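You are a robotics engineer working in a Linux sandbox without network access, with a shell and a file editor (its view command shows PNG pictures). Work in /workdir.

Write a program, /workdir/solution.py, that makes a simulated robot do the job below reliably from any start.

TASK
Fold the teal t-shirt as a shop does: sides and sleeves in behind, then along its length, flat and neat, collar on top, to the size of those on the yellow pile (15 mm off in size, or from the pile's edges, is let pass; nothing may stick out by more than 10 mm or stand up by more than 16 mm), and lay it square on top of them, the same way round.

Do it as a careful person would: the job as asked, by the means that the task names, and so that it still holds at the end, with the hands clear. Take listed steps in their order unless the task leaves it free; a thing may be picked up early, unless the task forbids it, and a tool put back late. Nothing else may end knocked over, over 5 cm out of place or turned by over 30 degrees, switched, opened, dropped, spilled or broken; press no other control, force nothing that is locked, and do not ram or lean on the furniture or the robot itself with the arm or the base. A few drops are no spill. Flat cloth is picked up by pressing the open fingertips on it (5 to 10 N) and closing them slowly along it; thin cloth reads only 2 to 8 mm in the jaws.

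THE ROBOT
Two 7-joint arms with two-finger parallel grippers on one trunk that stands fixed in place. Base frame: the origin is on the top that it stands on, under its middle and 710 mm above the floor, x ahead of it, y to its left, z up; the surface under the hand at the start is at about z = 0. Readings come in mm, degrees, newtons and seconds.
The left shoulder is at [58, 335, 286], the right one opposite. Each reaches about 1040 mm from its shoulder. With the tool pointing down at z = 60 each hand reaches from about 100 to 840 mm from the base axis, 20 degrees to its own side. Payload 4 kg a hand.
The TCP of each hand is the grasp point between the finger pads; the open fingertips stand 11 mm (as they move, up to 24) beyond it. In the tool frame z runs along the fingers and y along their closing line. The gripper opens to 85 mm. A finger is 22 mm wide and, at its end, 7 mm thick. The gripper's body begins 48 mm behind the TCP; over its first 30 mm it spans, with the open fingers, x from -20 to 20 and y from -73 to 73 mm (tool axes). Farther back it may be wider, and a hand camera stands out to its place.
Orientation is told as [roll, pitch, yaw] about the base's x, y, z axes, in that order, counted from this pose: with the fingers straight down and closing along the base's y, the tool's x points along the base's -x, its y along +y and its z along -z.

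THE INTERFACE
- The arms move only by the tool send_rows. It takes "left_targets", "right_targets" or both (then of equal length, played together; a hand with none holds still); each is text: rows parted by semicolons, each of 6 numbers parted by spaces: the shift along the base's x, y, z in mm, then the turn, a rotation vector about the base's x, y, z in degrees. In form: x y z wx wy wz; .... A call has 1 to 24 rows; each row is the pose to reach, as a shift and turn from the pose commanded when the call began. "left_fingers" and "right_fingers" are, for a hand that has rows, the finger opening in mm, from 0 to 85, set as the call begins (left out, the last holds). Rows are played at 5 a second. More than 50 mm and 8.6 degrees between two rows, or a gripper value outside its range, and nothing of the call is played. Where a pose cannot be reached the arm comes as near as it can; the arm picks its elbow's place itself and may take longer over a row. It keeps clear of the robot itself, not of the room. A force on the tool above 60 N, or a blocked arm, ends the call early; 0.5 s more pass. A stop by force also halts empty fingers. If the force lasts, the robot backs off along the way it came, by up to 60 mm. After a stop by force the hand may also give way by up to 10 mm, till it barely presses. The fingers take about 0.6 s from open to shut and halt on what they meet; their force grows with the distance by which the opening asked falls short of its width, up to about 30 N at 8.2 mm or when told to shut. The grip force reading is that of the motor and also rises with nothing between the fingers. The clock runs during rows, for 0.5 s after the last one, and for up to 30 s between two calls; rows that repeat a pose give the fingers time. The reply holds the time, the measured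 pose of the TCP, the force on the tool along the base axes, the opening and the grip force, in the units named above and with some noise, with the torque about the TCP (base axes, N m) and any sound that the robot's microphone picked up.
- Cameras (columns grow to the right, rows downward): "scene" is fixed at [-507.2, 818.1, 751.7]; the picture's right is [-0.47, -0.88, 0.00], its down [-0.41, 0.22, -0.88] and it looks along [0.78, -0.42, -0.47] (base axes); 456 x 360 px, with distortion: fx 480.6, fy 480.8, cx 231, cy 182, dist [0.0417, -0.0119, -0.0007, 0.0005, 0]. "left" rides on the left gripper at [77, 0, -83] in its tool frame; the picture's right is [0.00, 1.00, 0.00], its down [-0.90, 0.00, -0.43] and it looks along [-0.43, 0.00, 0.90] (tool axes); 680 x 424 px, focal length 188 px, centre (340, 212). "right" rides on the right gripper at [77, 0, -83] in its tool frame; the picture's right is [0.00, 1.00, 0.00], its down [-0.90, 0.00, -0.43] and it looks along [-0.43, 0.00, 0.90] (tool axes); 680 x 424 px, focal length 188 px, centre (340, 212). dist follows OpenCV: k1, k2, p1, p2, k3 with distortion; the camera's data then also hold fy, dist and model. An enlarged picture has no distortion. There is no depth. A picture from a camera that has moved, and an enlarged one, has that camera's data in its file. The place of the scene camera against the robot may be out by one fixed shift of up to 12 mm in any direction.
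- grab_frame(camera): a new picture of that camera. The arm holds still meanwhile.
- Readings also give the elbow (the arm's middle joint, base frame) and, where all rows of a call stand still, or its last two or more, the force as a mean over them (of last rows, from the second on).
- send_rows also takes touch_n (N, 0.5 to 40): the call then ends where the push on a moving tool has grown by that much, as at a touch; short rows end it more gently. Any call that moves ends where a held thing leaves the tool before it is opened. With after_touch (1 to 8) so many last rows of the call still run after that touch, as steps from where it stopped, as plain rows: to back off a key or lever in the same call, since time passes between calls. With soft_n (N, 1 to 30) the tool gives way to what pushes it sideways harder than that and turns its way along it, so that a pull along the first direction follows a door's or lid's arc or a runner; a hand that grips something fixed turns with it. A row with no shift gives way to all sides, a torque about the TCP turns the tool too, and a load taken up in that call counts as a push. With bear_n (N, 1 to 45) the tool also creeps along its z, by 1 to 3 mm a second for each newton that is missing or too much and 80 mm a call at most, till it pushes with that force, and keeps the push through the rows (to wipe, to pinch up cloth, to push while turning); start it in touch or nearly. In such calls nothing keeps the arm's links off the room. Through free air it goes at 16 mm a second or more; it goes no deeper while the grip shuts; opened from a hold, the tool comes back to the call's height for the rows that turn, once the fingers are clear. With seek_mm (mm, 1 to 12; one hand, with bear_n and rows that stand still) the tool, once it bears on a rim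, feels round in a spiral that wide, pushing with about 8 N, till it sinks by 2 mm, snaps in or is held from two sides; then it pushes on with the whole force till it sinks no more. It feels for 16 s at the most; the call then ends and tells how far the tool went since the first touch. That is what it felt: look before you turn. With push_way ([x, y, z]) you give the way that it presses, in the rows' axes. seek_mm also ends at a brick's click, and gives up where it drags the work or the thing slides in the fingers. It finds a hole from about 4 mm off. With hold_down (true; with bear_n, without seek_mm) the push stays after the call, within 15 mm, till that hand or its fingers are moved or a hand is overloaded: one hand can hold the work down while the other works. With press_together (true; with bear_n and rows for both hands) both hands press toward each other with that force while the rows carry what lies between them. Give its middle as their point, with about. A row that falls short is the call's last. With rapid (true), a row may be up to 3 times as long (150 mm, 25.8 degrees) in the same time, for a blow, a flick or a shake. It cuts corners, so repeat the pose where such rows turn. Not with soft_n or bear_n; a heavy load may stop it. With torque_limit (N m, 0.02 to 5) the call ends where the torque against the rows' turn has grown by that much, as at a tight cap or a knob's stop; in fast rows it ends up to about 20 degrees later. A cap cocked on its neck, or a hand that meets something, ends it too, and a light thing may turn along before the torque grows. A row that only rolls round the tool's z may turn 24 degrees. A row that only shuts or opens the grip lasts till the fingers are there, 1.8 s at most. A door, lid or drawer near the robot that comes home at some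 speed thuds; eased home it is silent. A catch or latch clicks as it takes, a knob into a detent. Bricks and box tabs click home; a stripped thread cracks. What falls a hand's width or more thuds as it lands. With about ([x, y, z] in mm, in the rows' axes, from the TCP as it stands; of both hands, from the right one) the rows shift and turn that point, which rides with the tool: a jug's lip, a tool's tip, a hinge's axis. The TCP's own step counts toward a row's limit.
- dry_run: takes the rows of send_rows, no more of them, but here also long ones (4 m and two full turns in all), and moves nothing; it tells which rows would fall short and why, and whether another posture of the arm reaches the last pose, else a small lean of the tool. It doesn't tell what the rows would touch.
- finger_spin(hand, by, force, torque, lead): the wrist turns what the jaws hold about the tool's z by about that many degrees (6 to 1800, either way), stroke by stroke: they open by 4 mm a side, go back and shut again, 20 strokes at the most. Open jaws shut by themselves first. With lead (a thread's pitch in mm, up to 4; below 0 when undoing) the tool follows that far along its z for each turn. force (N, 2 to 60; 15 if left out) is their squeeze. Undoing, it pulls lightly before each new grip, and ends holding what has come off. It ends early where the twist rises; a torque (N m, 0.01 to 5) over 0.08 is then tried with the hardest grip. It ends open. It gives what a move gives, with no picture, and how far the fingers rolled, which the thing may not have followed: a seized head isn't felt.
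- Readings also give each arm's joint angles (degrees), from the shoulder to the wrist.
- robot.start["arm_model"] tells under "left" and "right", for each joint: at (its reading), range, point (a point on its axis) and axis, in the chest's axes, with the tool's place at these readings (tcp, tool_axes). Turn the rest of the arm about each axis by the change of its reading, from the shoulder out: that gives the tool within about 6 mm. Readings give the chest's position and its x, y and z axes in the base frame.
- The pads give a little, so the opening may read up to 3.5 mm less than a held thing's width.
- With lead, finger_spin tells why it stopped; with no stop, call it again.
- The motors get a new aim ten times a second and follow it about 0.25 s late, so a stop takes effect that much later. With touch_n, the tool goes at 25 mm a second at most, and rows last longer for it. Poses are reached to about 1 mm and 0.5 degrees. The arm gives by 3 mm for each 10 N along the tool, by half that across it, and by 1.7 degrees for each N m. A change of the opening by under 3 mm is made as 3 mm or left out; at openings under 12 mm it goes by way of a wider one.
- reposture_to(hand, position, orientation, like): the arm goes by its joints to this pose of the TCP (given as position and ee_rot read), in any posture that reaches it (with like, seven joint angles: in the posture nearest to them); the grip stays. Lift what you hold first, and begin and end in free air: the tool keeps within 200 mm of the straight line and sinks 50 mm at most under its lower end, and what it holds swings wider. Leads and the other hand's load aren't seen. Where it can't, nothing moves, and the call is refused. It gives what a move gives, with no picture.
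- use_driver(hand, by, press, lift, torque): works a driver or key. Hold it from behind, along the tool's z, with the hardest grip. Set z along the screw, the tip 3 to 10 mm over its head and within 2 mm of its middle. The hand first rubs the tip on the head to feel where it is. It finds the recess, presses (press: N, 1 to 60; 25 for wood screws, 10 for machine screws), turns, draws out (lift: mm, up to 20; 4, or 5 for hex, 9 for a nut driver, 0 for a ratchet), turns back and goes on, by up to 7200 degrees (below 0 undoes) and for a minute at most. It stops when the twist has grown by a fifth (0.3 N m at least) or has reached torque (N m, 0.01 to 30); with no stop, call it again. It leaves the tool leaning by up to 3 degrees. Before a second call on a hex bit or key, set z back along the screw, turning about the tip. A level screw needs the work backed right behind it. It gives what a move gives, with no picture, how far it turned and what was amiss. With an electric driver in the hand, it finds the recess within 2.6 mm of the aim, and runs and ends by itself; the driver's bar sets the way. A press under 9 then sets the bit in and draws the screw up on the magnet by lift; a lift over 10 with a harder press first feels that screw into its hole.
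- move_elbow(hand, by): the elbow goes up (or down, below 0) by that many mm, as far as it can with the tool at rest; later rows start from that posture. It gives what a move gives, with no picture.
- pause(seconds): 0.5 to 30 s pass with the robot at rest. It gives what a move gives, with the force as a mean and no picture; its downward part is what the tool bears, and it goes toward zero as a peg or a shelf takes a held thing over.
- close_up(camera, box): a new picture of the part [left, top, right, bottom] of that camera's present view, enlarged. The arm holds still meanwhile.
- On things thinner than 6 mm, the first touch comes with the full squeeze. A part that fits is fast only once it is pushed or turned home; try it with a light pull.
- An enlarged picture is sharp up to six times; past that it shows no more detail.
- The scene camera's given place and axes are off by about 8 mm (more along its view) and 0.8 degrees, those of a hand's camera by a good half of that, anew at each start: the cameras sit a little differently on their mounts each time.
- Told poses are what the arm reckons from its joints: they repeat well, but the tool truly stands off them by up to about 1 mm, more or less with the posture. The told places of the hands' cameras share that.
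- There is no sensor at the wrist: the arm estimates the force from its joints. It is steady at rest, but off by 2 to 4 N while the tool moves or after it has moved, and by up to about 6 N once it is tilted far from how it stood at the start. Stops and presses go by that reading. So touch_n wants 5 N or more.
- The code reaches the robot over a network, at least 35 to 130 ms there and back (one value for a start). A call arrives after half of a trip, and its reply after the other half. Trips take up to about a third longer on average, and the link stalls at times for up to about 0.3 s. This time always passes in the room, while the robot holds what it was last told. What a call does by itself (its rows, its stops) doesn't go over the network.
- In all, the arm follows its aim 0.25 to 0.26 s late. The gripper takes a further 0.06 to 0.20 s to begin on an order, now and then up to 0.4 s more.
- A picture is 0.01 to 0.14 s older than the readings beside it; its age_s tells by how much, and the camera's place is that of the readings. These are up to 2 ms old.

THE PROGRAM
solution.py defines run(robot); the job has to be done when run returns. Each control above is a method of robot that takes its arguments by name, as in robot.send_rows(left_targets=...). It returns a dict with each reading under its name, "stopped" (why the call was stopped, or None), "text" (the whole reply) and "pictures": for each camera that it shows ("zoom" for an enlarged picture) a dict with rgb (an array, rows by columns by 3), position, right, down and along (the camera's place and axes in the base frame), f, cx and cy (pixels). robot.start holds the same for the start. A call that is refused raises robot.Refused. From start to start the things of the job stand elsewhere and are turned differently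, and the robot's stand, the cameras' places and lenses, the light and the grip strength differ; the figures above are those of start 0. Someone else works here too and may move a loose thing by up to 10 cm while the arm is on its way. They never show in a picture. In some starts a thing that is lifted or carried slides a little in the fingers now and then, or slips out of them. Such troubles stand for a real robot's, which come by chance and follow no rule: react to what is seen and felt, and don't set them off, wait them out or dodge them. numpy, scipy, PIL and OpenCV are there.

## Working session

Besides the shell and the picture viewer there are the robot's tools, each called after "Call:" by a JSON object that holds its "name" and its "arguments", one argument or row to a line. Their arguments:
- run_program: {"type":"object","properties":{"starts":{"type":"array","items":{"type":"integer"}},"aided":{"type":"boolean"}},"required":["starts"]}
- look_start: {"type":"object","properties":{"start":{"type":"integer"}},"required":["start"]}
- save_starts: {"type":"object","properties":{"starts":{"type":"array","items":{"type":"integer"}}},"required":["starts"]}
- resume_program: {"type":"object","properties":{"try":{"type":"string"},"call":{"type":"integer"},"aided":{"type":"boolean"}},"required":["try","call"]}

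Start 0 reads:
time: 0.0
left_position: [418.9, 625.0, 321.4]
left_ee_rot: [0.0, 0.0, 0.0]
left_ft_force: [0.0, 0.0, 0.0]
left_moment: [0.0, 0.0, 0.0]
left_opening: 85.1
left_grasp_force: 0.1
left_joint angles: [-20.6, 22.4, 29.1, 78.0, -10.8, 82.3, -130.7]
left_elbow: [211.2, 392.9, 674.1]
right_position: [450.6, 90.7, 259.8]
right_ee_rot: [0.0, 0.0, 0.0]
right_ft_force: [0.0, 0.0, 0.0]
right_moment: [0.0, 0.0, 0.0]
right_opening: 85.1
right_grasp_force: 0.0
right_joint angles: [47.5, 38.7, 1.0, 59.6, -0.6, 81.8, 133.5]
right_elbow: [242.0, -139.9, 614.0]
chest position: [0.1, 0.0, 285.9]
chest axes: [[1.0, 0.0, 0.0], [0.0, 1.0, 0.0], [0.0, 0.0, 1.0]]
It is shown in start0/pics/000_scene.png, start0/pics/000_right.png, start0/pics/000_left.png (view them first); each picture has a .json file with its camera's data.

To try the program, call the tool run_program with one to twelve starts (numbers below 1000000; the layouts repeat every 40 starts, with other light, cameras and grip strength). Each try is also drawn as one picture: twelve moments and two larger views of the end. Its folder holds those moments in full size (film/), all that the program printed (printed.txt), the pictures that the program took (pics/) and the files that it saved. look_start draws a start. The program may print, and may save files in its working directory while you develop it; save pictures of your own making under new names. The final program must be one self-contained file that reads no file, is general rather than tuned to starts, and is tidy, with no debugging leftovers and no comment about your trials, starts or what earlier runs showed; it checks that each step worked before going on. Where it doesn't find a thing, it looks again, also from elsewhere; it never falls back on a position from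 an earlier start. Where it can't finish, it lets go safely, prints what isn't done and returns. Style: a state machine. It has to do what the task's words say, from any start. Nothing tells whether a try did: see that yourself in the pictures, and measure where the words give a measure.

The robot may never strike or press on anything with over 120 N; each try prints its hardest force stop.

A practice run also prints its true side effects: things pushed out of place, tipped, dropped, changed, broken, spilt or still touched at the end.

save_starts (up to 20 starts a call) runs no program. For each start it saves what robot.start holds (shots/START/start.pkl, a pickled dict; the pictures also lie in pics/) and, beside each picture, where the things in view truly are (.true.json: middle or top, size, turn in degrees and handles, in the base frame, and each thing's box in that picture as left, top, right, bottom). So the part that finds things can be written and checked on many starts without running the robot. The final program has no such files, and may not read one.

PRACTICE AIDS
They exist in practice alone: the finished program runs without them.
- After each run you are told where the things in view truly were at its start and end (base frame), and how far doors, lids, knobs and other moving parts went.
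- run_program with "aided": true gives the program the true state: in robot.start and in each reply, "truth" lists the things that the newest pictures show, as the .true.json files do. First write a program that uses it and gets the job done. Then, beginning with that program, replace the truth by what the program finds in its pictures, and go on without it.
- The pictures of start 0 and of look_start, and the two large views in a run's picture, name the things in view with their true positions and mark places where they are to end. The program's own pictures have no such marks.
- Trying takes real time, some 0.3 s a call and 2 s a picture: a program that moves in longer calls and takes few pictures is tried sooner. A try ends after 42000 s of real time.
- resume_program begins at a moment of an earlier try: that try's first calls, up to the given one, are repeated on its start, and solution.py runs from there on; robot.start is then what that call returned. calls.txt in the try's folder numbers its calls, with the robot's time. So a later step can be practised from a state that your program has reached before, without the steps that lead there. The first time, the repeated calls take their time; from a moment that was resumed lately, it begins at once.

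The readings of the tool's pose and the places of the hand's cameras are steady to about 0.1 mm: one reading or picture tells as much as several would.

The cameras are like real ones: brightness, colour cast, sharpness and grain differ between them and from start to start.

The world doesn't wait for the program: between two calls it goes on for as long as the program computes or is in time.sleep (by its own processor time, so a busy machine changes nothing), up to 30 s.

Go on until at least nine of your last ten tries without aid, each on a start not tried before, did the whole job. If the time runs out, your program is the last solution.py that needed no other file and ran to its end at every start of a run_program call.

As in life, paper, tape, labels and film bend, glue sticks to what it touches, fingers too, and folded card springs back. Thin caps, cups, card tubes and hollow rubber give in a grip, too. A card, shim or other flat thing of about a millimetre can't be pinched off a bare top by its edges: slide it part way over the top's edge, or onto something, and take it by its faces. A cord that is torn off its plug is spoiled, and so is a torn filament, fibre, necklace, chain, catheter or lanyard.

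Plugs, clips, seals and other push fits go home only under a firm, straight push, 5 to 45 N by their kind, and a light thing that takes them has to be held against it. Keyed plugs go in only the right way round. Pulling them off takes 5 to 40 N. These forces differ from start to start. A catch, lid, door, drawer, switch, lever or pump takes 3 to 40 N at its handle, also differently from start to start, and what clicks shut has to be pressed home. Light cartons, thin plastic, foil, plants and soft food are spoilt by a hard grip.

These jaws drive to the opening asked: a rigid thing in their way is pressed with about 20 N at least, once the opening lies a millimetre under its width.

```bash
cd /workdir; ls -laR . | head -60; cat start0/pics/*.json; nproc; free -g; python3 -V
```

```text
.:
total 16
drwxr-xr-x  4 agent agent 4096 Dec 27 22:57 .
drwxr-xr-x 22 root  root  4096 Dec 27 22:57 ..
drwxr-xr-x  2 agent agent 4096 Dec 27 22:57 pics
drwxr-xr-x  3 agent agent 4096 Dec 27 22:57 start0

./pics:
total 8
drwxr-xr-x 2 agent agent 4096 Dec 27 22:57 .
drwxr-xr-x 4 agent agent 4096 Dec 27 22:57 ..

./start0:
total 12
drwxr-xr-x 3 agent agent 4096 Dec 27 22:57 .
drwxr-xr-x 4 agent agent 4096 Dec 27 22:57 ..
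drwxr-xr-x 2 agent agent 4096 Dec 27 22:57 pics

./start0/pics:
total 972
drwxr-xr-x 2 agent agent   4096 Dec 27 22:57 .
drwxr-xr-x 3 agent agent   4096 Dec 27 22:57 ..
-rw-r--r-- 1 agent agent    193 Jan  1  1970 000_left.json
-rw-r--r-- 1 agent agent 309257 Jan  1  1970 000_left.png
-rw-r--r-- 1 agent agent    190 Jan  1  1970 000_right.json
-rw-r--r-- 1 agent agent 404948 Jan  1  1970 000_right.png
-rw-r--r-- 1 agent agent    275 Jan  1  1970 000_scene.json
-rw-r--r-- 1 agent agent 255719 Jan  1  1970 000_scene.png
{"position": [341.8, 624.7, 403.6], "right": [0.0002, 1.0, -0.0009], "down": [0.9031, 0.0002, 0.4295], "along": [0.4295, -0.0008, -0.9031], "f": 187.9, "cx": 340.0, "cy": 212.0, "age_s": 0.034}{"position": [373.9, 90.2, 343.1], "right": [-0.0003, 1.0, -0.0017], "down": [0.903, 0.001, 0.4296], "along": [0.4296, -0.0015, -0.903], "f": 187.9, "cx": 340.0, "cy": 212.0, "age_s": 0.018}{"position": [-507.2, 818.1, 751.7], "right": [-0.4733, -0.8809, 0.0], "down": [-0.4139, 0.2224, -0.8827], "along": [0.7776, -0.4178, -0.4699], "f": 480.6, "cx": 231.0, "cy": 182.0, "fy": 480.8, "dist": [0.0417, -0.0119, -0.0007, 0.0005, 0], "model": "radial", "age_s": 0.07}2
               total        used        free      shared  buff/cache   available
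Mem:               3           0           3           0           0           3
Swap:              0           0           0
Python 3.13.15
```

View /workdir/start0/pics/000_scene.png

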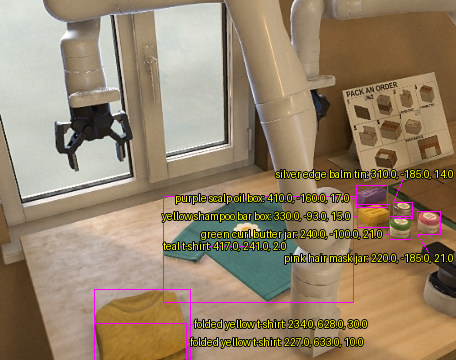

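View /workdir/start0/pics/000_right.png

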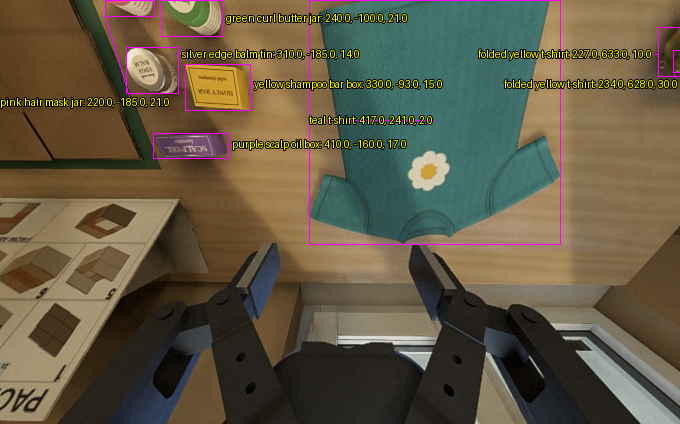

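View /workdir/start0/pics/000_left.png

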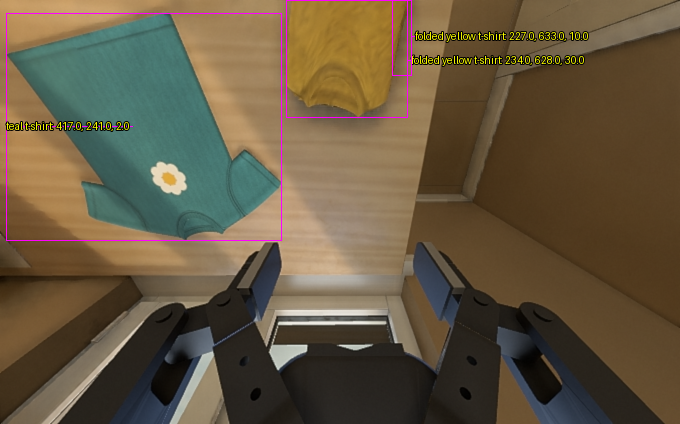

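Call:
{"name": "save_starts", "arguments": {
  "starts": [0,1,2,3,4,5,6,7,8,9,10,11,12,13,14,15,16,17,18,19]
}}

```text
shots/0: start.pkl, pics/000_scene.true.json, pics/000_right.true.json, pics/000_left.true.json
shots/1: start.pkl, pics/000_scene.true.json, pics/000_right.true.json, pics/000_left.true.json
shots/2: start.pkl, pics/000_scene.true.json, pics/000_right.true.json, pics/000_left.true.json
shots/3: start.pkl, pics/000_scene.true.json, pics/000_right.true.json, pics/000_left.true.json
shots/4: start.pkl, pics/000_scene.true.json, pics/000_right.true.json, pics/000_left.true.json
shots/5: start.pkl, pics/000_scene.true.json, pics/000_right.true.json, pics/000_left.true.json
shots/6: start.pkl, pics/000_scene.true.json, pics/000_right.true.json, pics/000_left.true.json
shots/7: start.pkl, pics/000_scene.true.json, pics/000_right.true.json, pics/000_left.true.json
shots/8: start.pkl, pics/000_scene.true.json, pics/000_right.true.json, pics/000_left.true.json
shots/9: start.pkl, pics/000_scene.true.json, pics/000_right.true.json, pics/000_left.true.json
shots/10: start.pkl, pics/000_scene.true.json, pics/000_right.true.json, pics/000_left.true.json
shots/11: start.pkl, pics/000_scene.true.json, pics/000_right.true.json, pics/000_left.true.json
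shots/12: start.pkl, pics/000_scene.true.json, pics/000_right.true.json, pics/000_left.true.json
shots/13: start.pkl, pics/000_scene.true.json, pics/000_right.true.json, pics/000_left.true.json
shots/14: start.pkl, pics/000_scene.true.json, pics/000_right.true.json, pics/000_left.true.json
shots/15: start.pkl, pics/000_scene.true.json, pics/000_right.true.json, pics/000_left.true.json
shots/16: start.pkl, pics/000_scene.true.json, pics/000_right.true.json, pics/000_left.true.json
shots/17: start.pkl, pics/000_scene.true.json, pics/000_right.true.json, pics/000_left.true.json
shots/18: start.pkl, pics/000_scene.true.json, pics/000_right.true.json, pics/000_left.true.json
shots/19: start.pkl, pics/000_scene.true.json, pics/000_right.true.json, pics/000_left.true.json
```

Call:
{"name": "look_start", "arguments": {
  "start": 1
}}

```text
time: 0.0
left_position: [477.7, 259.0, 301.3]
left_ee_rot: [0.0, 0.0, 0.0]
left_ft_force: [0.0, 0.0, 0.0]
left_moment: [0.0, 0.0, 0.0]
left_opening: 85.2
left_grasp_force: 0.0
left_joint angles: [-19.6, 21.4, -41.7, 87.0, 14.4, 77.1, 156.7]
left_elbow: [198.0, 387.0, 679.0]
right_position: [450.8, -93.6, 256.4]
right_ee_rot: [0.0, 0.0, 0.0]
right_ft_force: [0.0, 0.0, 0.0]
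right_moment: [0.0, 0.0, 0.0]
right_opening: 85.2
right_grasp_force: 0.1
right_joint angles: [10.6, 25.9, -31.0, 86.7, 13.7, 71.2, 136.7]
right_elbow: [239.0, -303.0, 665.8]
chest position: [0.0, 0.2, 285.8]
chest axes: [[1.0, -0.0004, 0.0], [0.0004, 1.0, 0.0], [0.0, 0.0, 1.0]]
pictures: runs/002_start1/pics/000_scene.png, runs/002_start1/pics/000_right.png, runs/002_start1/pics/000_left.png
```

Call:
{"name": "save_starts", "arguments": {
  "starts": [20,21,22,23,24,25,26,27,28,29,30,31,32,33,34,35,36,37,38,39]
}}

```text
shots/20: start.pkl, pics/000_scene.true.json, pics/000_right.true.json, pics/000_left.true.json
shots/21: start.pkl, pics/000_scene.true.json, pics/000_right.true.json, pics/000_left.true.json
shots/22: start.pkl, pics/000_scene.true.json, pics/000_right.true.json, pics/000_left.true.json
shots/23: start.pkl, pics/000_scene.true.json, pics/000_right.true.json, pics/000_left.true.json
shots/24: start.pkl, pics/000_scene.true.json, pics/000_right.true.json, pics/000_left.true.json
shots/25: start.pkl, pics/000_scene.true.json, pics/000_right.true.json, pics/000_left.true.json
shots/26: start.pkl, pics/000_scene.true.json, pics/000_right.true.json, pics/000_left.true.json
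shots/27: start.pkl, pics/000_scene.true.json, pics/000_right.true.json, pics/000_left.true.json
shots/28: start.pkl, pics/000_scene.true.json, pics/000_right.true.json, pics/000_left.true.json
shots/29: start.pkl, pics/000_scene.true.json, pics/000_right.true.json, pics/000_left.true.json
shots/30: start.pkl, pics/000_scene.true.json, pics/000_right.true.json, pics/000_left.true.json
shots/31: start.pkl, pics/000_scene.true.json, pics/000_right.true.json, pics/000_left.true.json
shots/32: start.pkl, pics/000_scene.true.json, pics/000_right.true.json, pics/000_left.true.json
shots/33: start.pkl, pics/000_scene.true.json, pics/000_right.true.json, pics/000_left.true.json
shots/34: start.pkl, pics/000_scene.true.json, pics/000_right.true.json, pics/000_left.true.json
shots/35: start.pkl, pics/000_scene.true.json, pics/000_right.true.json, pics/000_left.true.json
shots/36: start.pkl, pics/000_scene.true.json, pics/000_right.true.json, pics/000_left.true.json
shots/37: start.pkl, pics/000_scene.true.json, pics/000_right.true.json, pics/000_left.true.json
shots/38: start.pkl, pics/000_scene.true.json, pics/000_right.true.json, pics/000_left.true.json
shots/39: start.pkl, pics/000_scene.true.json, pics/000_right.true.json, pics/000_left.true.json
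```

```bash
cd /workdir; cat shots/0/pics/000_left.true.json; echo; python3 -c "
import pickle
s=pickle.load(open('shots/0/start.pkl','rb'))
for k,v in s.items():
    if k=='pictures':
        for c,p in v.items(): print(c,{a:(b if a!='rgb' else b.shape) for a,b in p.items()})
    else: print(k,':',v)
"; pip list 2>/dev/null
```

```text
{"time_s": 0.0, "things": [{"name": "teal t-shirt", "centre": [417.0, 241.0, 2.0], "corners": [[242.0, 56.0, 3.0], [557.0, 32.0, 3.0], [475.0, 485.0, 3.0], [188.0, 353.0, 2.0]], "top_z": 9.0, "own_corners": [[188.0, 353.0, 2.0], [242.0, 56.0, 3.0], [557.0, 32.0, 3.0], [475.0, 485.0, 3.0]], "lies_open": 1.0, "neck": [594.0, 273.0, 2.0], "box": [6, 13, 281, 240]}, {"name": "yellow shampoo bar box", "centre": [330.0, -93.0, 15.0], "size": [68.0, 50.0, 30.0], "yaw": -93.0, "tilt": 0, "foot_top_z": [0.0, 30.0]}, {"name": "folded yellow t-shirt", "centre": [234.0, 628.0, 30.0], "size": [180.0, 199.0, 20.0], "yaw": -100.0, "tilt": 0, "foot_top_z": [20.0, 41.0], "box": [286, 0, 407, 117]}, {"name": "purple scalp oil box", "centre": [410.0, -160.0, 17.0], "size": [90.0, 34.0, 34.0], "yaw": -88.0, "tilt": 0, "foot_top_z": [0.0, 34.0]}, {"name": "folded yellow t-shirt", "centre": [227.0, 633.0, 10.0], "size": [180.0, 199.0, 20.0], "yaw": -102.0, "tilt": 0, "foot_top_z": [-2.0, 22.0], "box": [392, 0, 411, 75]}, {"name": "green curl butter jar", "centre": [240.0, -100.0, 21.0], "size": [52.0, 52.0, 42.0], "yaw": -97.0, "tilt": 0, "foot_top_z": [0.0, 42.0]}, {"name": "silver edge balm tin", "centre": [310.0, -185.0, 14.0], "size": [50.0, 50.0, 28.0], "yaw": -81.0, "tilt": 0, "foot_top_z": [0.0, 28.0]}, {"name": "pink hair mask jar", "centre": [220.0, -185.0, 21.0], "size": [52.0, 52.0, 42.0], "yaw": -86.0, "tilt": 0, "foot_top_z": [0.0, 42.0]}]}
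stopped : None
text : time: 0.0
left_position: [418.9, 625.0, 321.4]
left_ee_rot: [0.0, 0.0, 0.0]
left_ft_force: [0.0, 0.0, 0.0]
left_moment: [0.0, 0.0, 0.0]
left_opening: 85.1
left_grasp_force: 0.1
left_joint angles: [-20.6, 22.4, 29.1, 78.0, -10.8, 82.3, -130.7]
left_elbow: [211.2, 392.9, 674.1]
right_position: [450.6, 90.7, 259.8]
right_ee_rot: [0.0, 0.0, 0.0]
right_ft_force: [0.0, 0.0, 0.0]
right_moment: [0.0, 0.0, 0.0]
right_opening: 85.1
right_grasp_force: 0.0
right_joint angles: [47.5, 38.7, 1.0, 59.6, -0.6, 81.8, 133.5]
right_elbow: [242.0, -139.9, 614.0]
chest position: [0.1, 0.0, 285.9]
chest axes: [[1.0, 0.0, 0.0], [0.0, 1.0, 0.0], [0.0, 0.0, 1.0]]
time : 0.0
left_position : [418.9, 625.0, 321.4]
left_ee_rot : [0.0, 0.0, 0.0]
left_ft_force : [0.0, 0.0, 0.0]
left_moment : [0.0, 0.0, 0.0]
left_opening : 85.1
left_grasp_force : 0.1
left_joint angles : [-20.6, 22.4, 29.1, 78.0, -10.8, 82.3, -130.7]
left_elbow : [211.2, 392.9, 674.1]
right_position : [450.6, 90.7, 259.8]
right_ee_rot : [0.0, 0.0, 0.0]
right_ft_force : [0.0, 0.0, 0.0]
right_moment : [0.0, 0.0, 0.0]
right_opening : 85.1
right_grasp_force : 0.0
right_joint angles : [47.5, 38.7, 1.0, 59.6, -0.6, 81.8, 133.5]
right_elbow : [242.0, -139.9, 614.0]
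chest position : [0.1, 0.0, 285.9]
chest axes : [[1.0, 0.0, 0.0], [0.0, 1.0, 0.0], [0.0, 0.0, 1.0]]
scene {'position': array([-507.2,  818.1,  751.7]), 'right': array([-0.4733, -0.8809,  0.    ]), 'down': array([-0.4139,  0.2224, -0.8827]), 'along': array([ 0.7776, -0.4178, -0.4699]), 'f': 480.6, 'cx': 231.0, 'cy': 182.0, 'fy': 480.8, 'dist': array([ 0.0417, -0.0119, -0.0007,  0.0005,  0.    ]), 'model': 'radial', 'age_s': 0.07, 'rgb': (360, 456, 3)}
right {'position': array([373.9,  90.2, 343.1]), 'right': array([-3.0e-04,  1.0e+00, -1.7e-03]), 'down': array([0.903 , 0.001 , 0.4296]), 'along': array([ 0.4296, -0.0015, -0.903 ]), 'f': 187.9, 'cx': 340.0, 'cy': 212.0, 'age_s': 0.018, 'rgb': (424, 680, 3)}
left {'position': array([341.8, 624.7, 403.6]), 'right': array([ 2.e-04,  1.e+00, -9.e-04]), 'down': array([9.031e-01, 2.000e-04, 4.295e-01]), 'along': array([ 4.295e-01, -8.000e-04, -9.031e-01]), 'f': 187.9, 'cx': 340.0, 'cy': 212.0, 'age_s': 0.034, 'rgb': (424, 680, 3)}
arm_model : {'left': {'at': [-20.58, 22.39, 29.12, 77.97, -10.77, 82.34, -130.71], 'range': [[-175.0, 175.0], [-126.0, 126.0], [-175.0, 175.0], [2.0, 145.0], [-175.0, 175.0], [-117.0, 117.0], [-175.0, 175.0]], 'point': [[60.0, 330.0, -128.3], [58.1, 335.0, 0.0], [130.9, 369.2, 194.6], [210.6, 393.1, 387.9], [350.0, 545.5, 359.1], [418.6, 624.9, 345.0], [418.8, 624.9, 177.5]], 'axis': [[0.0, 0.0, -1.0], [-0.3515, 0.9362, 0.0], [0.3566, 0.1339, 0.9246], [-0.7283, 0.6597, 0.1854], [0.6466, 0.7512, -0.1327], [-0.7579, 0.6524, 0.0002], [0.0002, 0.0005, -1.0]], 'slides': [False, False, False, False, False, False, False], 'tcp': [418.8, 625.0, 35.5], 'tool_axes': [[-1.0, 0.0002, -0.0002], [0.0002, 1.0, 0.0005], [0.0002, 0.0005, -1.0]]}, 'right': {'at': [47.47, 38.66, 1.04, 59.59, -0.63, 81.77, 133.45], 'range':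 [[-175.0, 175.0], [-126.0, 126.0], [-175.0, 175.0], [2.0, 145.0], [-175.0, 175.0], [-117.0, 117.0], [-175.0, 175.0]], 'point': [[60.0, -330.0, -128.3], [64.0, -333.6, 0.0], [157.5, -241.1, 164.3], [241.7, -139.9, 328.5], [378.9, 14.3, 298.6], [450.8, 90.5, 283.4], [450.7, 90.6, 115.9]], 'axis': [[0.0, 0.0, 1.0], [-0.7369, 0.676, 0.0], [-0.4223, -0.4603, -0.7809], [-0.7272, 0.6863, -0.0113], [-0.6805, -0.7186, 0.1434], [-0.7262, 0.6875, -0.0004], [-0.0001, 0.0004, 1.0]], 'slides': [False, False, False, False, False, False, False], 'tcp': [450.8, 90.5, -26.1], 'tool_axes': [[-1.0, -0.0003, -0.0001], [-0.0003, 1.0, -0.0004], [0.0001, -0.0004, -1.0]]}}
```

```bash
cd /workdir; cat > /workdir/ov.py <<'E'
import pickle,json,numpy as np,cv2
for s in range(40):
    st=pickle.load(open(f'shots/{s}/start.pkl','rb'))
    T={}
    for c in ['scene','left','right']:
        for t in json.load(open(f'shots/{s}/pics/000_{c}.true.json'))['things']:
            T[(t['name'],tuple(t['centre']))]=t
    sh=[t for t in T.values() if t['name'].startswith('teal')]
    ye=[t for t in T.values() if t['name'].startswith('folded')]
    oth=[t for t in T.values() if t not in sh and t not in ye]
    print(s,'L',st['left_position'],'R',st['right_position'])
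    for t in sh:
        c=np.array(t['own_corners']);n=np.array(t['neck'])
        h=(c[0]+c[1])/2
        d=n-h
        print('   shirt',t['centre'],'hemw %.0f'%np.linalg.norm(c[0]-c[1]),'span %.0f'%np.linalg.norm(c[2]-c[3]),'len %.0f'%np.linalg.norm(d),'ang %.0f'%np.degrees(np.arctan2(d[1],d[0])),'top',t['top_z'],t['lies_open'])
    for t in ye: print('   yel',t['centre'],t['size'],t['yaw'],t['foot_top_z'])
    print('   oth',[(t['name'].split()[0],t['centre'][:2]) for t in oth])
E
python3 ov.py
```

```text
0 L [418.9, 625.0, 321.4] R [450.6, 90.7, 259.8]
   shirt [417.0, 241.0, 2.0] hemw 302 span 460 len 385 ang 10 top 9.0 1.0
   yel [234.0, 628.0, 30.0] [180.0, 199.0, 20.0] -100.0 [20.0, 41.0]
   yel [227.0, 633.0, 10.0] [180.0, 199.0, 20.0] -102.0 [-2.0, 22.0]
   oth [('yellow', [330.0, -93.0]), ('purple', [410.0, -160.0]), ('green', [240.0, -100.0]), ('silver', [310.0, -185.0]), ('pink', [220.0, -185.0])]
1 L [477.7, 259.0, 301.3] R [450.8, -93.6, 256.4]
   shirt [319.0, -3.0, 2.0] hemw 301 span 460 len 386 ang -2 top 9.0 1.0
   yel [266.0, 372.0, 30.0] [180.0, 199.0, 20.0] -114.0 [20.0, 41.0]
   yel [258.0, 378.0, 10.0] [180.0, 199.0, 20.0] -116.0 [-2.0, 22.0]
   oth [('window', [799.0, 106.0]), ('yellow', [330.0, -343.0]), ('purple', [410.0, -410.0]), ('green', [240.0, -350.0]), ('silver', [310.0, -435.0])]
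2 L [478.3, 518.3, 288.9] R [372.1, 56.7, 286.5]
   shirt [380.0, 240.0, 2.0] hemw 301 span 461 len 385 ang 4 top 8.0 1.0
   yel [192.0, 534.0, 30.0] [180.0, 199.0, 20.0] -88.0 [20.0, 41.0]
   yel [186.0, 539.0, 10.0] [180.0, 199.0, 20.0] -91.0 [-2.0, 22.0]
   oth [('yellow', [330.0, -143.0]), ('green', [240.0, -150.0]), ('purple', [410.0, -210.0]), ('silver', [310.0, -235.0]), ('pink', [220.0, -235.0])]
3 L [387.9, 516.3, 309.2] R [375.6, 14.2, 322.6]
   shirt [380.0, 290.0, 2.0] hemw 301 span 460 len 385 ang 4 top 8.0 1.0
   yel [232.0, 642.0, 30.0] [180.0, 199.0, 20.0] -87.0 [20.0, 41.0]
   yel [226.0, 646.0, 10.0] [180.0, 199.0, 20.0] -90.0 [-2.0, 22.0]
   oth [('yellow', [330.0, -93.0]), ('green', [240.0, -100.0]), ('purple', [410.0, -160.0]), ('silver', [310.0, -185.0]), ('pink', [220.0, -185.0])]
4 L [506.1, 547.6, 271.4] R [376.1, 9.0, 241.0]
   shirt [380.0, 262.0, 2.0] hemw 301 span 461 len 385 ang 3 top 9.0 1.0
   yel [226.0, 637.0, 30.0] [180.0, 199.0, 20.0] -106.0 [20.0, 41.0]
   yel [218.0, 643.0, 10.0] [180.0, 199.0, 20.0] -109.0 [-2.0, 22.0]
   oth [('yellow', [330.0, -93.0]), ('green', [240.0, -100.0]), ('purple', [410.0, -160.0]), ('silver', [310.0, -185.0]), ('pink', [220.0, -185.0]), ('brown', [395.0, -340.0]), ('brown', [310.0, -340.0]), ('brown', [225.0, -340.0]), ('brown', [399.0, -370.0])]
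5 L [425.5, 429.3, 266.4] R [374.8, -32.5, 294.6]
   shirt [391.0, 97.0, 2.0] hemw 301 span 460 len 386 ang 9 top 9.0 1.0
   yel [237.0, 488.0, 30.0] [180.0, 199.0, 20.0] -103.0 [20.0, 41.0]
   yel [229.0, 493.0, 10.0] [180.0, 199.0, 20.0] -105.0 [-2.0, 22.0]
   oth [('yellow', [330.0, -243.0]), ('green', [240.0, -250.0]), ('purple', [410.0, -310.0]), ('silver', [310.0, -335.0]), ('pink', [220.0, -335.0])]
6 L [401.5, 482.1, 306.4] R [374.6, 34.7, 338.4]
   shirt [373.0, 279.0, 2.0] hemw 300 span 461 len 385 ang 5 top 9.0 1.0
   yel [179.0, 667.0, 30.0] [180.0, 199.0, 20.0] -69.0 [20.0, 41.0]
   yel [171.0, 673.0, 10.0] [180.0, 199.0, 20.0] -72.0 [-2.0, 22.0]
   oth [('yellow', [280.0, -43.0]), ('purple', [360.0, -110.0]), ('green', [190.0, -50.0]), ('silver', [260.0, -135.0]), ('pink', [170.0, -135.0])]
7 L [478.7, 559.3, 252.6] R [376.9, 1.2, 334.2]
   shirt [380.0, 340.0, 2.0] hemw 301 span 461 len 385 ang 4 top 8.0 1.0
   yel [266.0, 667.0, 30.0] [180.0, 199.0, 20.0] -88.0 [20.0, 41.0]
   yel [260.0, 671.0, 10.0] [180.0, 199.0, 20.0] -90.0 [-2.0, 22.0]
   oth [('yellow', [330.0, -43.0]), ('purple', [410.0, -110.0]), ('green', [240.0, -50.0]), ('silver', [310.0, -135.0]), ('window', [799.0, 406.0]), ('pink', [220.0, -135.0]), ('brown', [395.0, -290.0]), ('brown', [310.0, -290.0])]
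8 L [439.7, 133.2, 299.1] R [422.4, -181.9, 325.3]
   shirt [330.0, -10.0, 2.0] hemw 301 span 461 len 385 ang 4 top 8.0 1.0
   yel [262.0, 332.0, 30.0] [180.0, 199.0, 20.0] -77.0 [20.0, 41.0]
   yel [255.0, 339.0, 10.0] [180.0, 199.0, 20.0] -79.0 [-2.0, 22.0]
   oth [('window', [749.0, 56.0]), ('yellow', [280.0, -393.0]), ('purple', [360.0, -460.0]), ('green', [190.0, -400.0])]
9 L [404.4, 363.8, 342.4] R [375.0, 23.7, 278.0]
   shirt [326.0, 94.0, 2.0] hemw 301 span 460 len 385 ang 10 top 9.0 1.0
   yel [261.0, 485.0, 30.0] [180.0, 199.0, 20.0] -100.0 [20.0, 41.0]
   yel [254.0, 491.0, 10.0] [180.0, 199.0, 20.0] -103.0 [-2.0, 22.0]
   oth [('window', [749.0, 206.0]), ('yellow', [280.0, -243.0]), ('green', [190.0, -250.0]), ('purple', [360.0, -310.0])]
10 L [468.2, 276.3, 312.5] R [431.1, -161.3, 313.1]
   shirt [384.0, -20.0, 2.0] hemw 301 span 461 len 385 ang -0 top 9.0 1.0
   yel [273.0, 399.0, 30.0] [180.0, 199.0, 20.0] -85.0 [20.0, 41.0]
   yel [267.0, 405.0, 10.0] [180.0, 199.0, 20.0] -88.0 [-2.0, 22.0]
   oth [('yellow', [330.0, -343.0]), ('window', [799.0, 106.0]), ('purple', [410.0, -410.0]), ('green', [240.0, -350.0]), ('silver', [310.0, -435.0])]
11 L [443.3, 123.2, 341.4] R [470.8, -271.7, 272.7]
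   shirt [319.0, -58.0, 2.0] hemw 301 span 460 len 385 ang 1 top 9.0 1.0
   yel [361.0, 340.0, 30.0] [180.0, 199.0, 20.0] -78.0 [20.0, 41.0]
   yel [354.0, 347.0, 10.0] [180.0, 199.0, 20.0] -80.0 [-2.0, 22.0]
   oth [('purple', [360.0, -460.0]), ('yellow', [280.0, -393.0]), ('silver', [260.0, -485.0]), ('green', [190.0, -400.0]), ('pink', [170.0, -485.0])]
12 L [451.0, 87.3, 305.7] R [426.0, -388.9, 266.2]
   shirt [240.0, -80.0, 2.0] hemw 301 span 460 len 384 ang -86 top 8.0 1.0
   yel [515.0, 86.0, 30.0] [180.0, 199.0, 20.0] -165.0 [20.0, 41.0]
   yel [522.0, 93.0, 10.0] [180.0, 199.0, 20.0] -167.0 [-2.0, 22.0]
   oth []
13 L [507.2, 526.3, 290.2] R [374.4, 34.4, 261.2]
   shirt [334.0, 141.0, 2.0] hemw 301 span 461 len 386 ang 3 top 9.0 1.0
   yel [166.0, 530.0, 30.0] [180.0, 199.0, 20.0] -89.0 [20.0, 41.0]
   yel [161.0, 534.0, 10.0] [180.0, 199.0, 20.0] -92.0 [-2.0, 22.0]
   oth [('yellow', [280.0, -193.0]), ('purple', [360.0, -260.0]), ('green', [190.0, -200.0]), ('silver', [260.0, -285.0]), ('pink', [170.0, -285.0])]
14 L [422.4, 475.8, 279.7] R [376.8, -3.5, 294.7]
   shirt [380.0, 190.0, 2.0] hemw 301 span 461 len 385 ang 4 top 8.0 1.0
   yel [248.0, 512.0, 30.0] [180.0, 199.0, 20.0] -89.0 [20.0, 41.0]
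   yel [242.0, 516.0, 10.0] [180.0, 199.0, 20.0] -91.0 [-2.0, 22.0]
   oth [('yellow', [330.0, -193.0]), ('green', [240.0, -200.0]), ('purple', [410.0, -260.0]), ('silver', [310.0, -285.0]), ('pink', [220.0, -285.0])]
15 L [426.3, 534.3, 327.8] R [451.3, 85.7, 269.3]
   shirt [354.0, 191.0, 2.0] hemw 301 span 460 len 384 ang 11 top 9.0 1.0
   yel [251.0, 563.0, 30.0] [180.0, 199.0, 20.0] -60.0 [20.0, 41.0]
   yel [242.0, 563.0, 10.0] [180.0, 199.0, 20.0] -62.0 [-2.0, 22.0]
   oth [('yellow', [330.0, -143.0]), ('purple', [410.0, -210.0]), ('green', [240.0, -150.0]), ('silver', [310.0, -235.0])]
16 L [493.2, 568.2, 242.9] R [376.3, 1.7, 337.4]
   shirt [343.0, 239.0, 2.0] hemw 301 span 460 len 386 ang 1 top 9.0 1.0
   yel [206.0, 634.0, 30.0] [180.0, 199.0, 20.0] -95.0 [20.0, 41.0]
   yel [200.0, 639.0, 10.0] [180.0, 199.0, 20.0] -97.0 [-2.0, 22.0]
   oth [('yellow', [330.0, -93.0]), ('green', [240.0, -100.0]), ('purple', [410.0, -160.0]), ('silver', [310.0, -185.0]), ('pink', [220.0, -185.0])]
17 L [415.7, 626.8, 284.7] R [376.1, 18.7, 260.9]
   shirt [363.0, 263.0, 2.0] hemw 301 span 460 len 386 ang 4 top 9.0 1.0
   yel [281.0, 648.0, 30.0] [180.0, 199.0, 20.0] -84.0 [20.0, 41.0]
   yel [275.0, 654.0, 10.0] [180.0, 199.0, 20.0] -87.0 [-2.0, 22.0]
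   oth [('yellow', [330.0, -93.0]), ('green', [240.0, -100.0]), ('purple', [410.0, -160.0]), ('silver', [310.0, -185.0]), ('pink', [220.0, -185.0]), ('brown', [395.0, -340.0]), ('brown', [310.0, -340.0])]
18 L [478.4, 257.5, 248.5] R [371.3, -61.1, 302.4]
   shirt [513.0, 66.0, 2.0] hemw 301 span 460 len 385 ang 85 top 9.0 1.0
   yel [187.0, -63.0, 30.0] [180.0, 199.0, 20.0] 20.0 [20.0, 41.0]
   yel [181.0, -71.0, 10.0] [180.0, 199.0, 20.0] 17.0 [-2.0, 22.0]
   oth []
19 L [460.2, 288.7, 309.0] R [446.0, -111.0, 291.5]
   shirt [497.0, 87.0, 2.0] hemw 301 span 460 len 385 ang 97 top 9.0 1.0
   yel [203.0, -124.0, 30.0] [180.0, 199.0, 20.0] 15.0 [20.0, 41.0]
   yel [196.0, -132.0, 10.0] [180.0, 199.0, 20.0] 12.0 [-2.0, 22.0]
   oth [('window', [394.0, 499.0])]
20 L [479.8, 255.4, 270.8] R [435.4, -147.9, 255.1]
   shirt [262.0, -28.0, 2.0] hemw 301 span 460 len 385 ang 54 top 9.0 1.0
   oth [('window', [489.0, 357.0]), ('yellow', [476.0, -292.0]), ('purple', [580.0, -283.0]), ('green', [417.0, -361.0]), ('silver', [527.0, -371.0]), ('pink', [463.0, -435.0]), ('window', [647.0, 304.0]), ('brown', [696.0, -421.0])]
21 L [425.2, 175.1, 259.5] R [431.2, -160.3, 330.5]
   shirt [283.0, -58.0, 2.0] hemw 301 span 460 len 385 ang -2 top 9.0 1.0
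   yel [281.0, 351.0, 30.0] [180.0, 199.0, 20.0] -79.0 [20.0, 41.0]
   yel [274.0, 358.0, 10.0] [180.0, 199.0, 20.0] -82.0 [-2.0, 22.0]
   oth [('yellow', [280.0, -393.0]), ('purple', [360.0, -460.0])]
22 L [443.9, 463.1, 311.6] R [372.6, 52.7, 279.8]
   shirt [400.0, 190.0, 2.0] hemw 302 span 461 len 385 ang 9 top 9.0 1.0
   yel [194.0, 557.0, 30.0] [180.0, 199.0, 20.0] -116.0 [20.0, 41.0]
   yel [186.0, 563.0, 10.0] [180.0, 199.0, 20.0] -119.0 [-2.0, 22.0]
   oth [('yellow', [330.0, -143.0]), ('green', [240.0, -150.0]), ('purple', [410.0, -210.0]), ('silver', [310.0, -235.0]), ('pink', [220.0, -235.0])]
23 L [429.8, 162.5, 301.3] R [429.0, -166.1, 278.6]
   shirt [289.0, 7.0, 2.0] hemw 301 span 460 len 385 ang 52 top 9.0 1.0
   oth [('window', [489.0, 357.0]), ('yellow', [476.0, -292.0]), ('green', [417.0, -361.0]), ('purple', [580.0, -283.0]), ('silver', [527.0, -371.0]), ('pink', [463.0, -435.0])]
24 L [473.7, 498.8, 276.9] R [375.2, 34.1, 339.5]
   shirt [380.0, 290.0, 2.0] hemw 301 span 461 len 385 ang 4 top 8.0 1.0
   yel [420.0, 664.0, 30.0] [180.0, 199.0, 20.0] -92.0 [20.0, 41.0]
   yel [414.0, 669.0, 10.0] [180.0, 199.0, 20.0] -95.0 [-2.0, 22.0]
   oth [('yellow', [330.0, -93.0]), ('green', [240.0, -100.0]), ('purple', [410.0, -160.0]), ('silver', [310.0, -185.0]), ('pink', [220.0, -185.0])]
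25 L [435.6, 325.3, 291.5] R [515.9, -171.2, 233.2]
   shirt [516.0, 64.0, 2.0] hemw 301 span 460 len 385 ang 92 top 9.0 1.0
   yel [184.0, -56.0, 30.0] [180.0, 199.0, 20.0] 11.0 [20.0, 41.0]
   yel [177.0, -63.0, 10.0] [180.0, 199.0, 20.0] 8.0 [-2.0, 22.0]
   oth [('window', [394.0, 499.0]), ('green', [850.0, -60.0]), ('yellow', [843.0, 30.0])]
26 L [471.3, 538.7, 278.2] R [375.1, 30.3, 264.4]
   shirt [350.0, 248.0, 2.0] hemw 300 span 461 len 385 ang 5 top 9.0 1.0
   yel [154.0, 593.0, 30.0] [180.0, 199.0, 20.0] -104.0 [20.0, 41.0]
   yel [146.0, 599.0, 10.0] [180.0, 199.0, 20.0] -107.0 [-2.0, 22.0]
   oth [('yellow', [330.0, -93.0]), ('green', [240.0, -100.0]), ('purple', [410.0, -160.0]), ('silver', [310.0, -185.0]), ('pink', [220.0, -185.0]), ('window', [799.0, 356.0]), ('brown', [395.0, -340.0])]
27 L [515.2, 509.8, 282.1] R [375.9, 13.8, 308.0]
   shirt [395.0, 132.0, 2.0] hemw 301 span 460 len 385 ang -2 top 9.0 1.0
   yel [291.0, 528.0, 30.0] [180.0, 199.0, 20.0] -97.0 [20.0, 41.0]
   yel [285.0, 533.0, 10.0] [180.0, 199.0, 20.0] -99.0 [-2.0, 22.0]
   oth [('yellow', [330.0, -193.0]), ('green', [240.0, -200.0]), ('purple', [410.0, -260.0]), ('silver', [310.0, -285.0]), ('pink', [220.0, -285.0])]
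28 L [459.6, 290.0, 285.6] R [438.7, -138.4, 296.3]
   shirt [523.0, 62.0, 2.0] hemw 301 span 460 len 385 ang 96 top 9.0 1.0
   yel [198.0, -56.0, 30.0] [180.0, 199.0, 20.0] -7.0 [20.0, 41.0]
   yel [193.0, -63.0, 10.0] [180.0, 199.0, 20.0] -10.0 [-2.0, 22.0]
   oth []
29 L [482.1, 252.0, 268.7] R [435.7, -147.2, 317.3]
   shirt [499.0, 86.0, 2.0] hemw 301 span 461 len 385 ang 100 top 9.0 1.0
   yel [180.0, -74.0, 30.0] [180.0, 199.0, 20.0] -20.0 [20.0, 41.0]
   yel [174.0, -82.0, 10.0] [180.0, 199.0, 20.0] -23.0 [-2.0, 22.0]
   oth []
30 L [446.3, 612.5, 308.0] R [374.1, 37.3, 259.9]
   shirt [373.0, 204.0, 2.0] hemw 301 span 460 len 385 ang 6 top 9.0 1.0
   yel [288.0, 599.0, 30.0] [180.0, 199.0, 20.0] -99.0 [20.0, 41.0]
   yel [281.0, 605.0, 10.0] [180.0, 199.0, 20.0] -102.0 [-2.0, 22.0]
   oth [('yellow', [280.0, -143.0]), ('purple', [360.0, -210.0]), ('green', [190.0, -150.0]), ('silver', [260.0, -235.0]), ('pink', [170.0, -235.0]), ('window', [749.0, 306.0])]
31 L [429.6, 618.0, 289.6] R [374.8, 34.8, 315.2]
   shirt [338.0, 252.0, 2.0] hemw 301 span 460 len 385 ang 1 top 9.0 1.0
   yel [166.0, 595.0, 30.0] [180.0, 199.0, 20.0] -61.0 [20.0, 41.0]
   yel [157.0, 596.0, 10.0] [180.0, 199.0, 20.0] -64.0 [-2.0, 22.0]
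   oth [('yellow', [330.0, -93.0]), ('green', [240.0, -100.0]), ('purple', [410.0, -160.0]), ('silver', [310.0, -185.0]), ('pink', [220.0, -185.0])]
32 L [448.1, 307.8, 301.7] R [433.9, -153.0, 255.8]
   shirt [512.0, 59.0, 2.0] hemw 301 span 461 len 386 ang 90 top 9.0 1.0
   yel [197.0, -102.0, 30.0] [180.0, 199.0, 20.0] -12.0 [20.0, 41.0]
   yel [191.0, -109.0, 10.0] [180.0, 199.0, 20.0] -14.0 [-2.0, 22.0]
   oth [('window', [394.0, 499.0])]
33 L [415.5, 478.8, 305.4] R [376.2, 12.7, 286.2]
   shirt [408.0, 294.0, 2.0] hemw 301 span 460 len 385 ang 0 top 9.0 1.0
   yel [175.0, 650.0, 30.0] [180.0, 199.0, 20.0] -67.0 [20.0, 41.0]
   yel [167.0, 656.0, 10.0] [180.0, 199.0, 20.0] -69.0 [-2.0, 22.0]
   oth [('yellow', [330.0, -43.0]), ('purple', [410.0, -110.0]), ('green', [240.0, -50.0]), ('silver', [310.0, -135.0]), ('pink', [220.0, -135.0]), ('brown', [395.0, -290.0]), ('brown', [310.0, -290.0]), ('brown', [225.0, -290.0]), ('brown', [399.0, -320.0]), ('brown', [310.0, -320.0])]
34 L [476.7, 260.3, 278.1] R [433.3, -154.7, 318.7]
   shirt [425.0, -8.0, 2.0] hemw 301 span 460 len 385 ang 8 top 9.0 1.0
   yel [274.0, 348.0, 30.0] [180.0, 199.0, 20.0] -81.0 [20.0, 41.0]
   yel [268.0, 354.0, 10.0] [180.0, 199.0, 20.0] -84.0 [-2.0, 22.0]
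   oth [('window', [799.0, 106.0]), ('yellow', [330.0, -343.0]), ('purple', [410.0, -410.0]), ('green', [240.0, -350.0]), ('silver', [310.0, -435.0])]
35 L [456.4, 477.8, 336.3] R [375.5, 18.1, 293.7]
   shirt [352.0, 197.0, 2.0] hemw 301 span 460 len 385 ang 4 top 9.0 1.0
   yel [227.0, 554.0, 30.0] [180.0, 199.0, 20.0] -118.0 [20.0, 41.0]
   yel [218.0, 562.0, 10.0] [180.0, 199.0, 20.0] -121.0 [-2.0, 22.0]
   oth [('yellow', [330.0, -143.0]), ('green', [240.0, -150.0]), ('purple', [410.0, -210.0]), ('silver', [310.0, -235.0]), ('pink', [220.0, -235.0])]
36 L [458.8, 534.3, 238.1] R [374.8, 29.3, 288.0]
   shirt [331.0, 178.0, 2.0] hemw 301 span 461 len 385 ang -8 top 9.0 1.0
   yel [128.0, 516.0, 30.0] [180.0, 199.0, 20.0] -82.0 [20.0, 41.0]
   yel [121.0, 523.0, 10.0] [180.0, 199.0, 20.0] -85.0 [-2.0, 22.0]
   oth [('yellow', [280.0, -143.0]), ('purple', [360.0, -210.0]), ('green', [190.0, -150.0]), ('silver', [260.0, -235.0]), ('pink', [170.0, -235.0])]
37 L [541.3, 48.7, 286.7] R [410.4, -356.3, 326.2]
   shirt [240.0, -80.0, 2.0] hemw 301 span 460 len 384 ang -86 top 8.0 1.0
   yel [573.0, 120.0, 30.0] [180.0, 199.0, 20.0] -157.0 [20.0, 41.0]
   yel [579.0, 129.0, 10.0] [180.0, 199.0, 20.0] -159.0 [-2.0, 22.0]
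   oth [('window', [307.0, -498.0])]
38 L [444.1, 574.6, 310.6] R [371.5, 60.0, 340.8]
   shirt [360.0, 199.0, 2.0] hemw 301 span 461 len 385 ang 9 top 9.0 1.0
   yel [168.0, 534.0, 30.0] [180.0, 199.0, 20.0] -114.0 [20.0, 41.0]
   yel [160.0, 540.0, 10.0] [180.0, 199.0, 20.0] -116.0 [-2.0, 22.0]
   oth [('yellow', [330.0, -143.0]), ('green', [240.0, -150.0]), ('purple', [410.0, -210.0]), ('silver', [310.0, -235.0])]
39 L [463.4, 535.8, 236.4] R [375.2, 33.0, 244.7]
   shirt [395.0, 282.0, 2.0] hemw 300 span 460 len 385 ang 11 top 9.0 1.0
   yel [253.0, 681.0, 30.0] [180.0, 199.0, 20.0] -100.0 [20.0, 41.0]
   yel [246.0, 687.0, 10.0] [180.0, 199.0, 20.0] -102.0 [-2.0, 22.0]
   oth [('yellow', [330.0, -43.0]), ('purple', [410.0, -110.0]), ('green', [240.0, -50.0]), ('silver', [310.0, -135.0]), ('pink', [220.0, -135.0]), ('brown', [395.0, -290.0]), ('brown', [310.0, -290.0]), ('brown', [225.0, -290.0]), ('brown', [399.0, -320.0]), ('brown', [310.0, -320.0])]
```

```bash
cd /workdir; mkdir -p tmp; cat > mont.py <<'E'
import pickle,numpy as np,cv2,sys
def mont(ims,n):
    h=max(i.shape[0] for i in ims);w=max(i.shape[1] for i in ims)
    ims=[np.pad(i,((0,h-i.shape[0]),(0,w-i.shape[1]),(0,0))) for i in ims]
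    while len(ims)%n: ims.append(np.zeros_like(ims[0]))
    return np.vstack([np.hstack(ims[i:i+n]) for i in range(0,len(ims),n)])
if __name__=='__main__':
    rows=[]
    for s in [1,12,18,20,25,36]:
        st=pickle.load(open(f'shots/{s}/start.pkl','rb'))
        r=[]
        for c in ['scene','right','left']:
            im=st['pictures'][c]['rgb'][:,:,::-1].copy()
            im=cv2.resize(im,None,fx=300/im.shape[0],fy=300/im.shape[0],interpolation=cv2.INTER_AREA)
            cv2.putText(im,f'{s} {c}',(5,15),0,0.5,(0,0,255),1)
            r.append(im)
        rows.append(np.hstack(r))
    cv2.imwrite('tmp/m.png',mont(rows,1))
E
python3 mont.py
```

```text
(no output)
```

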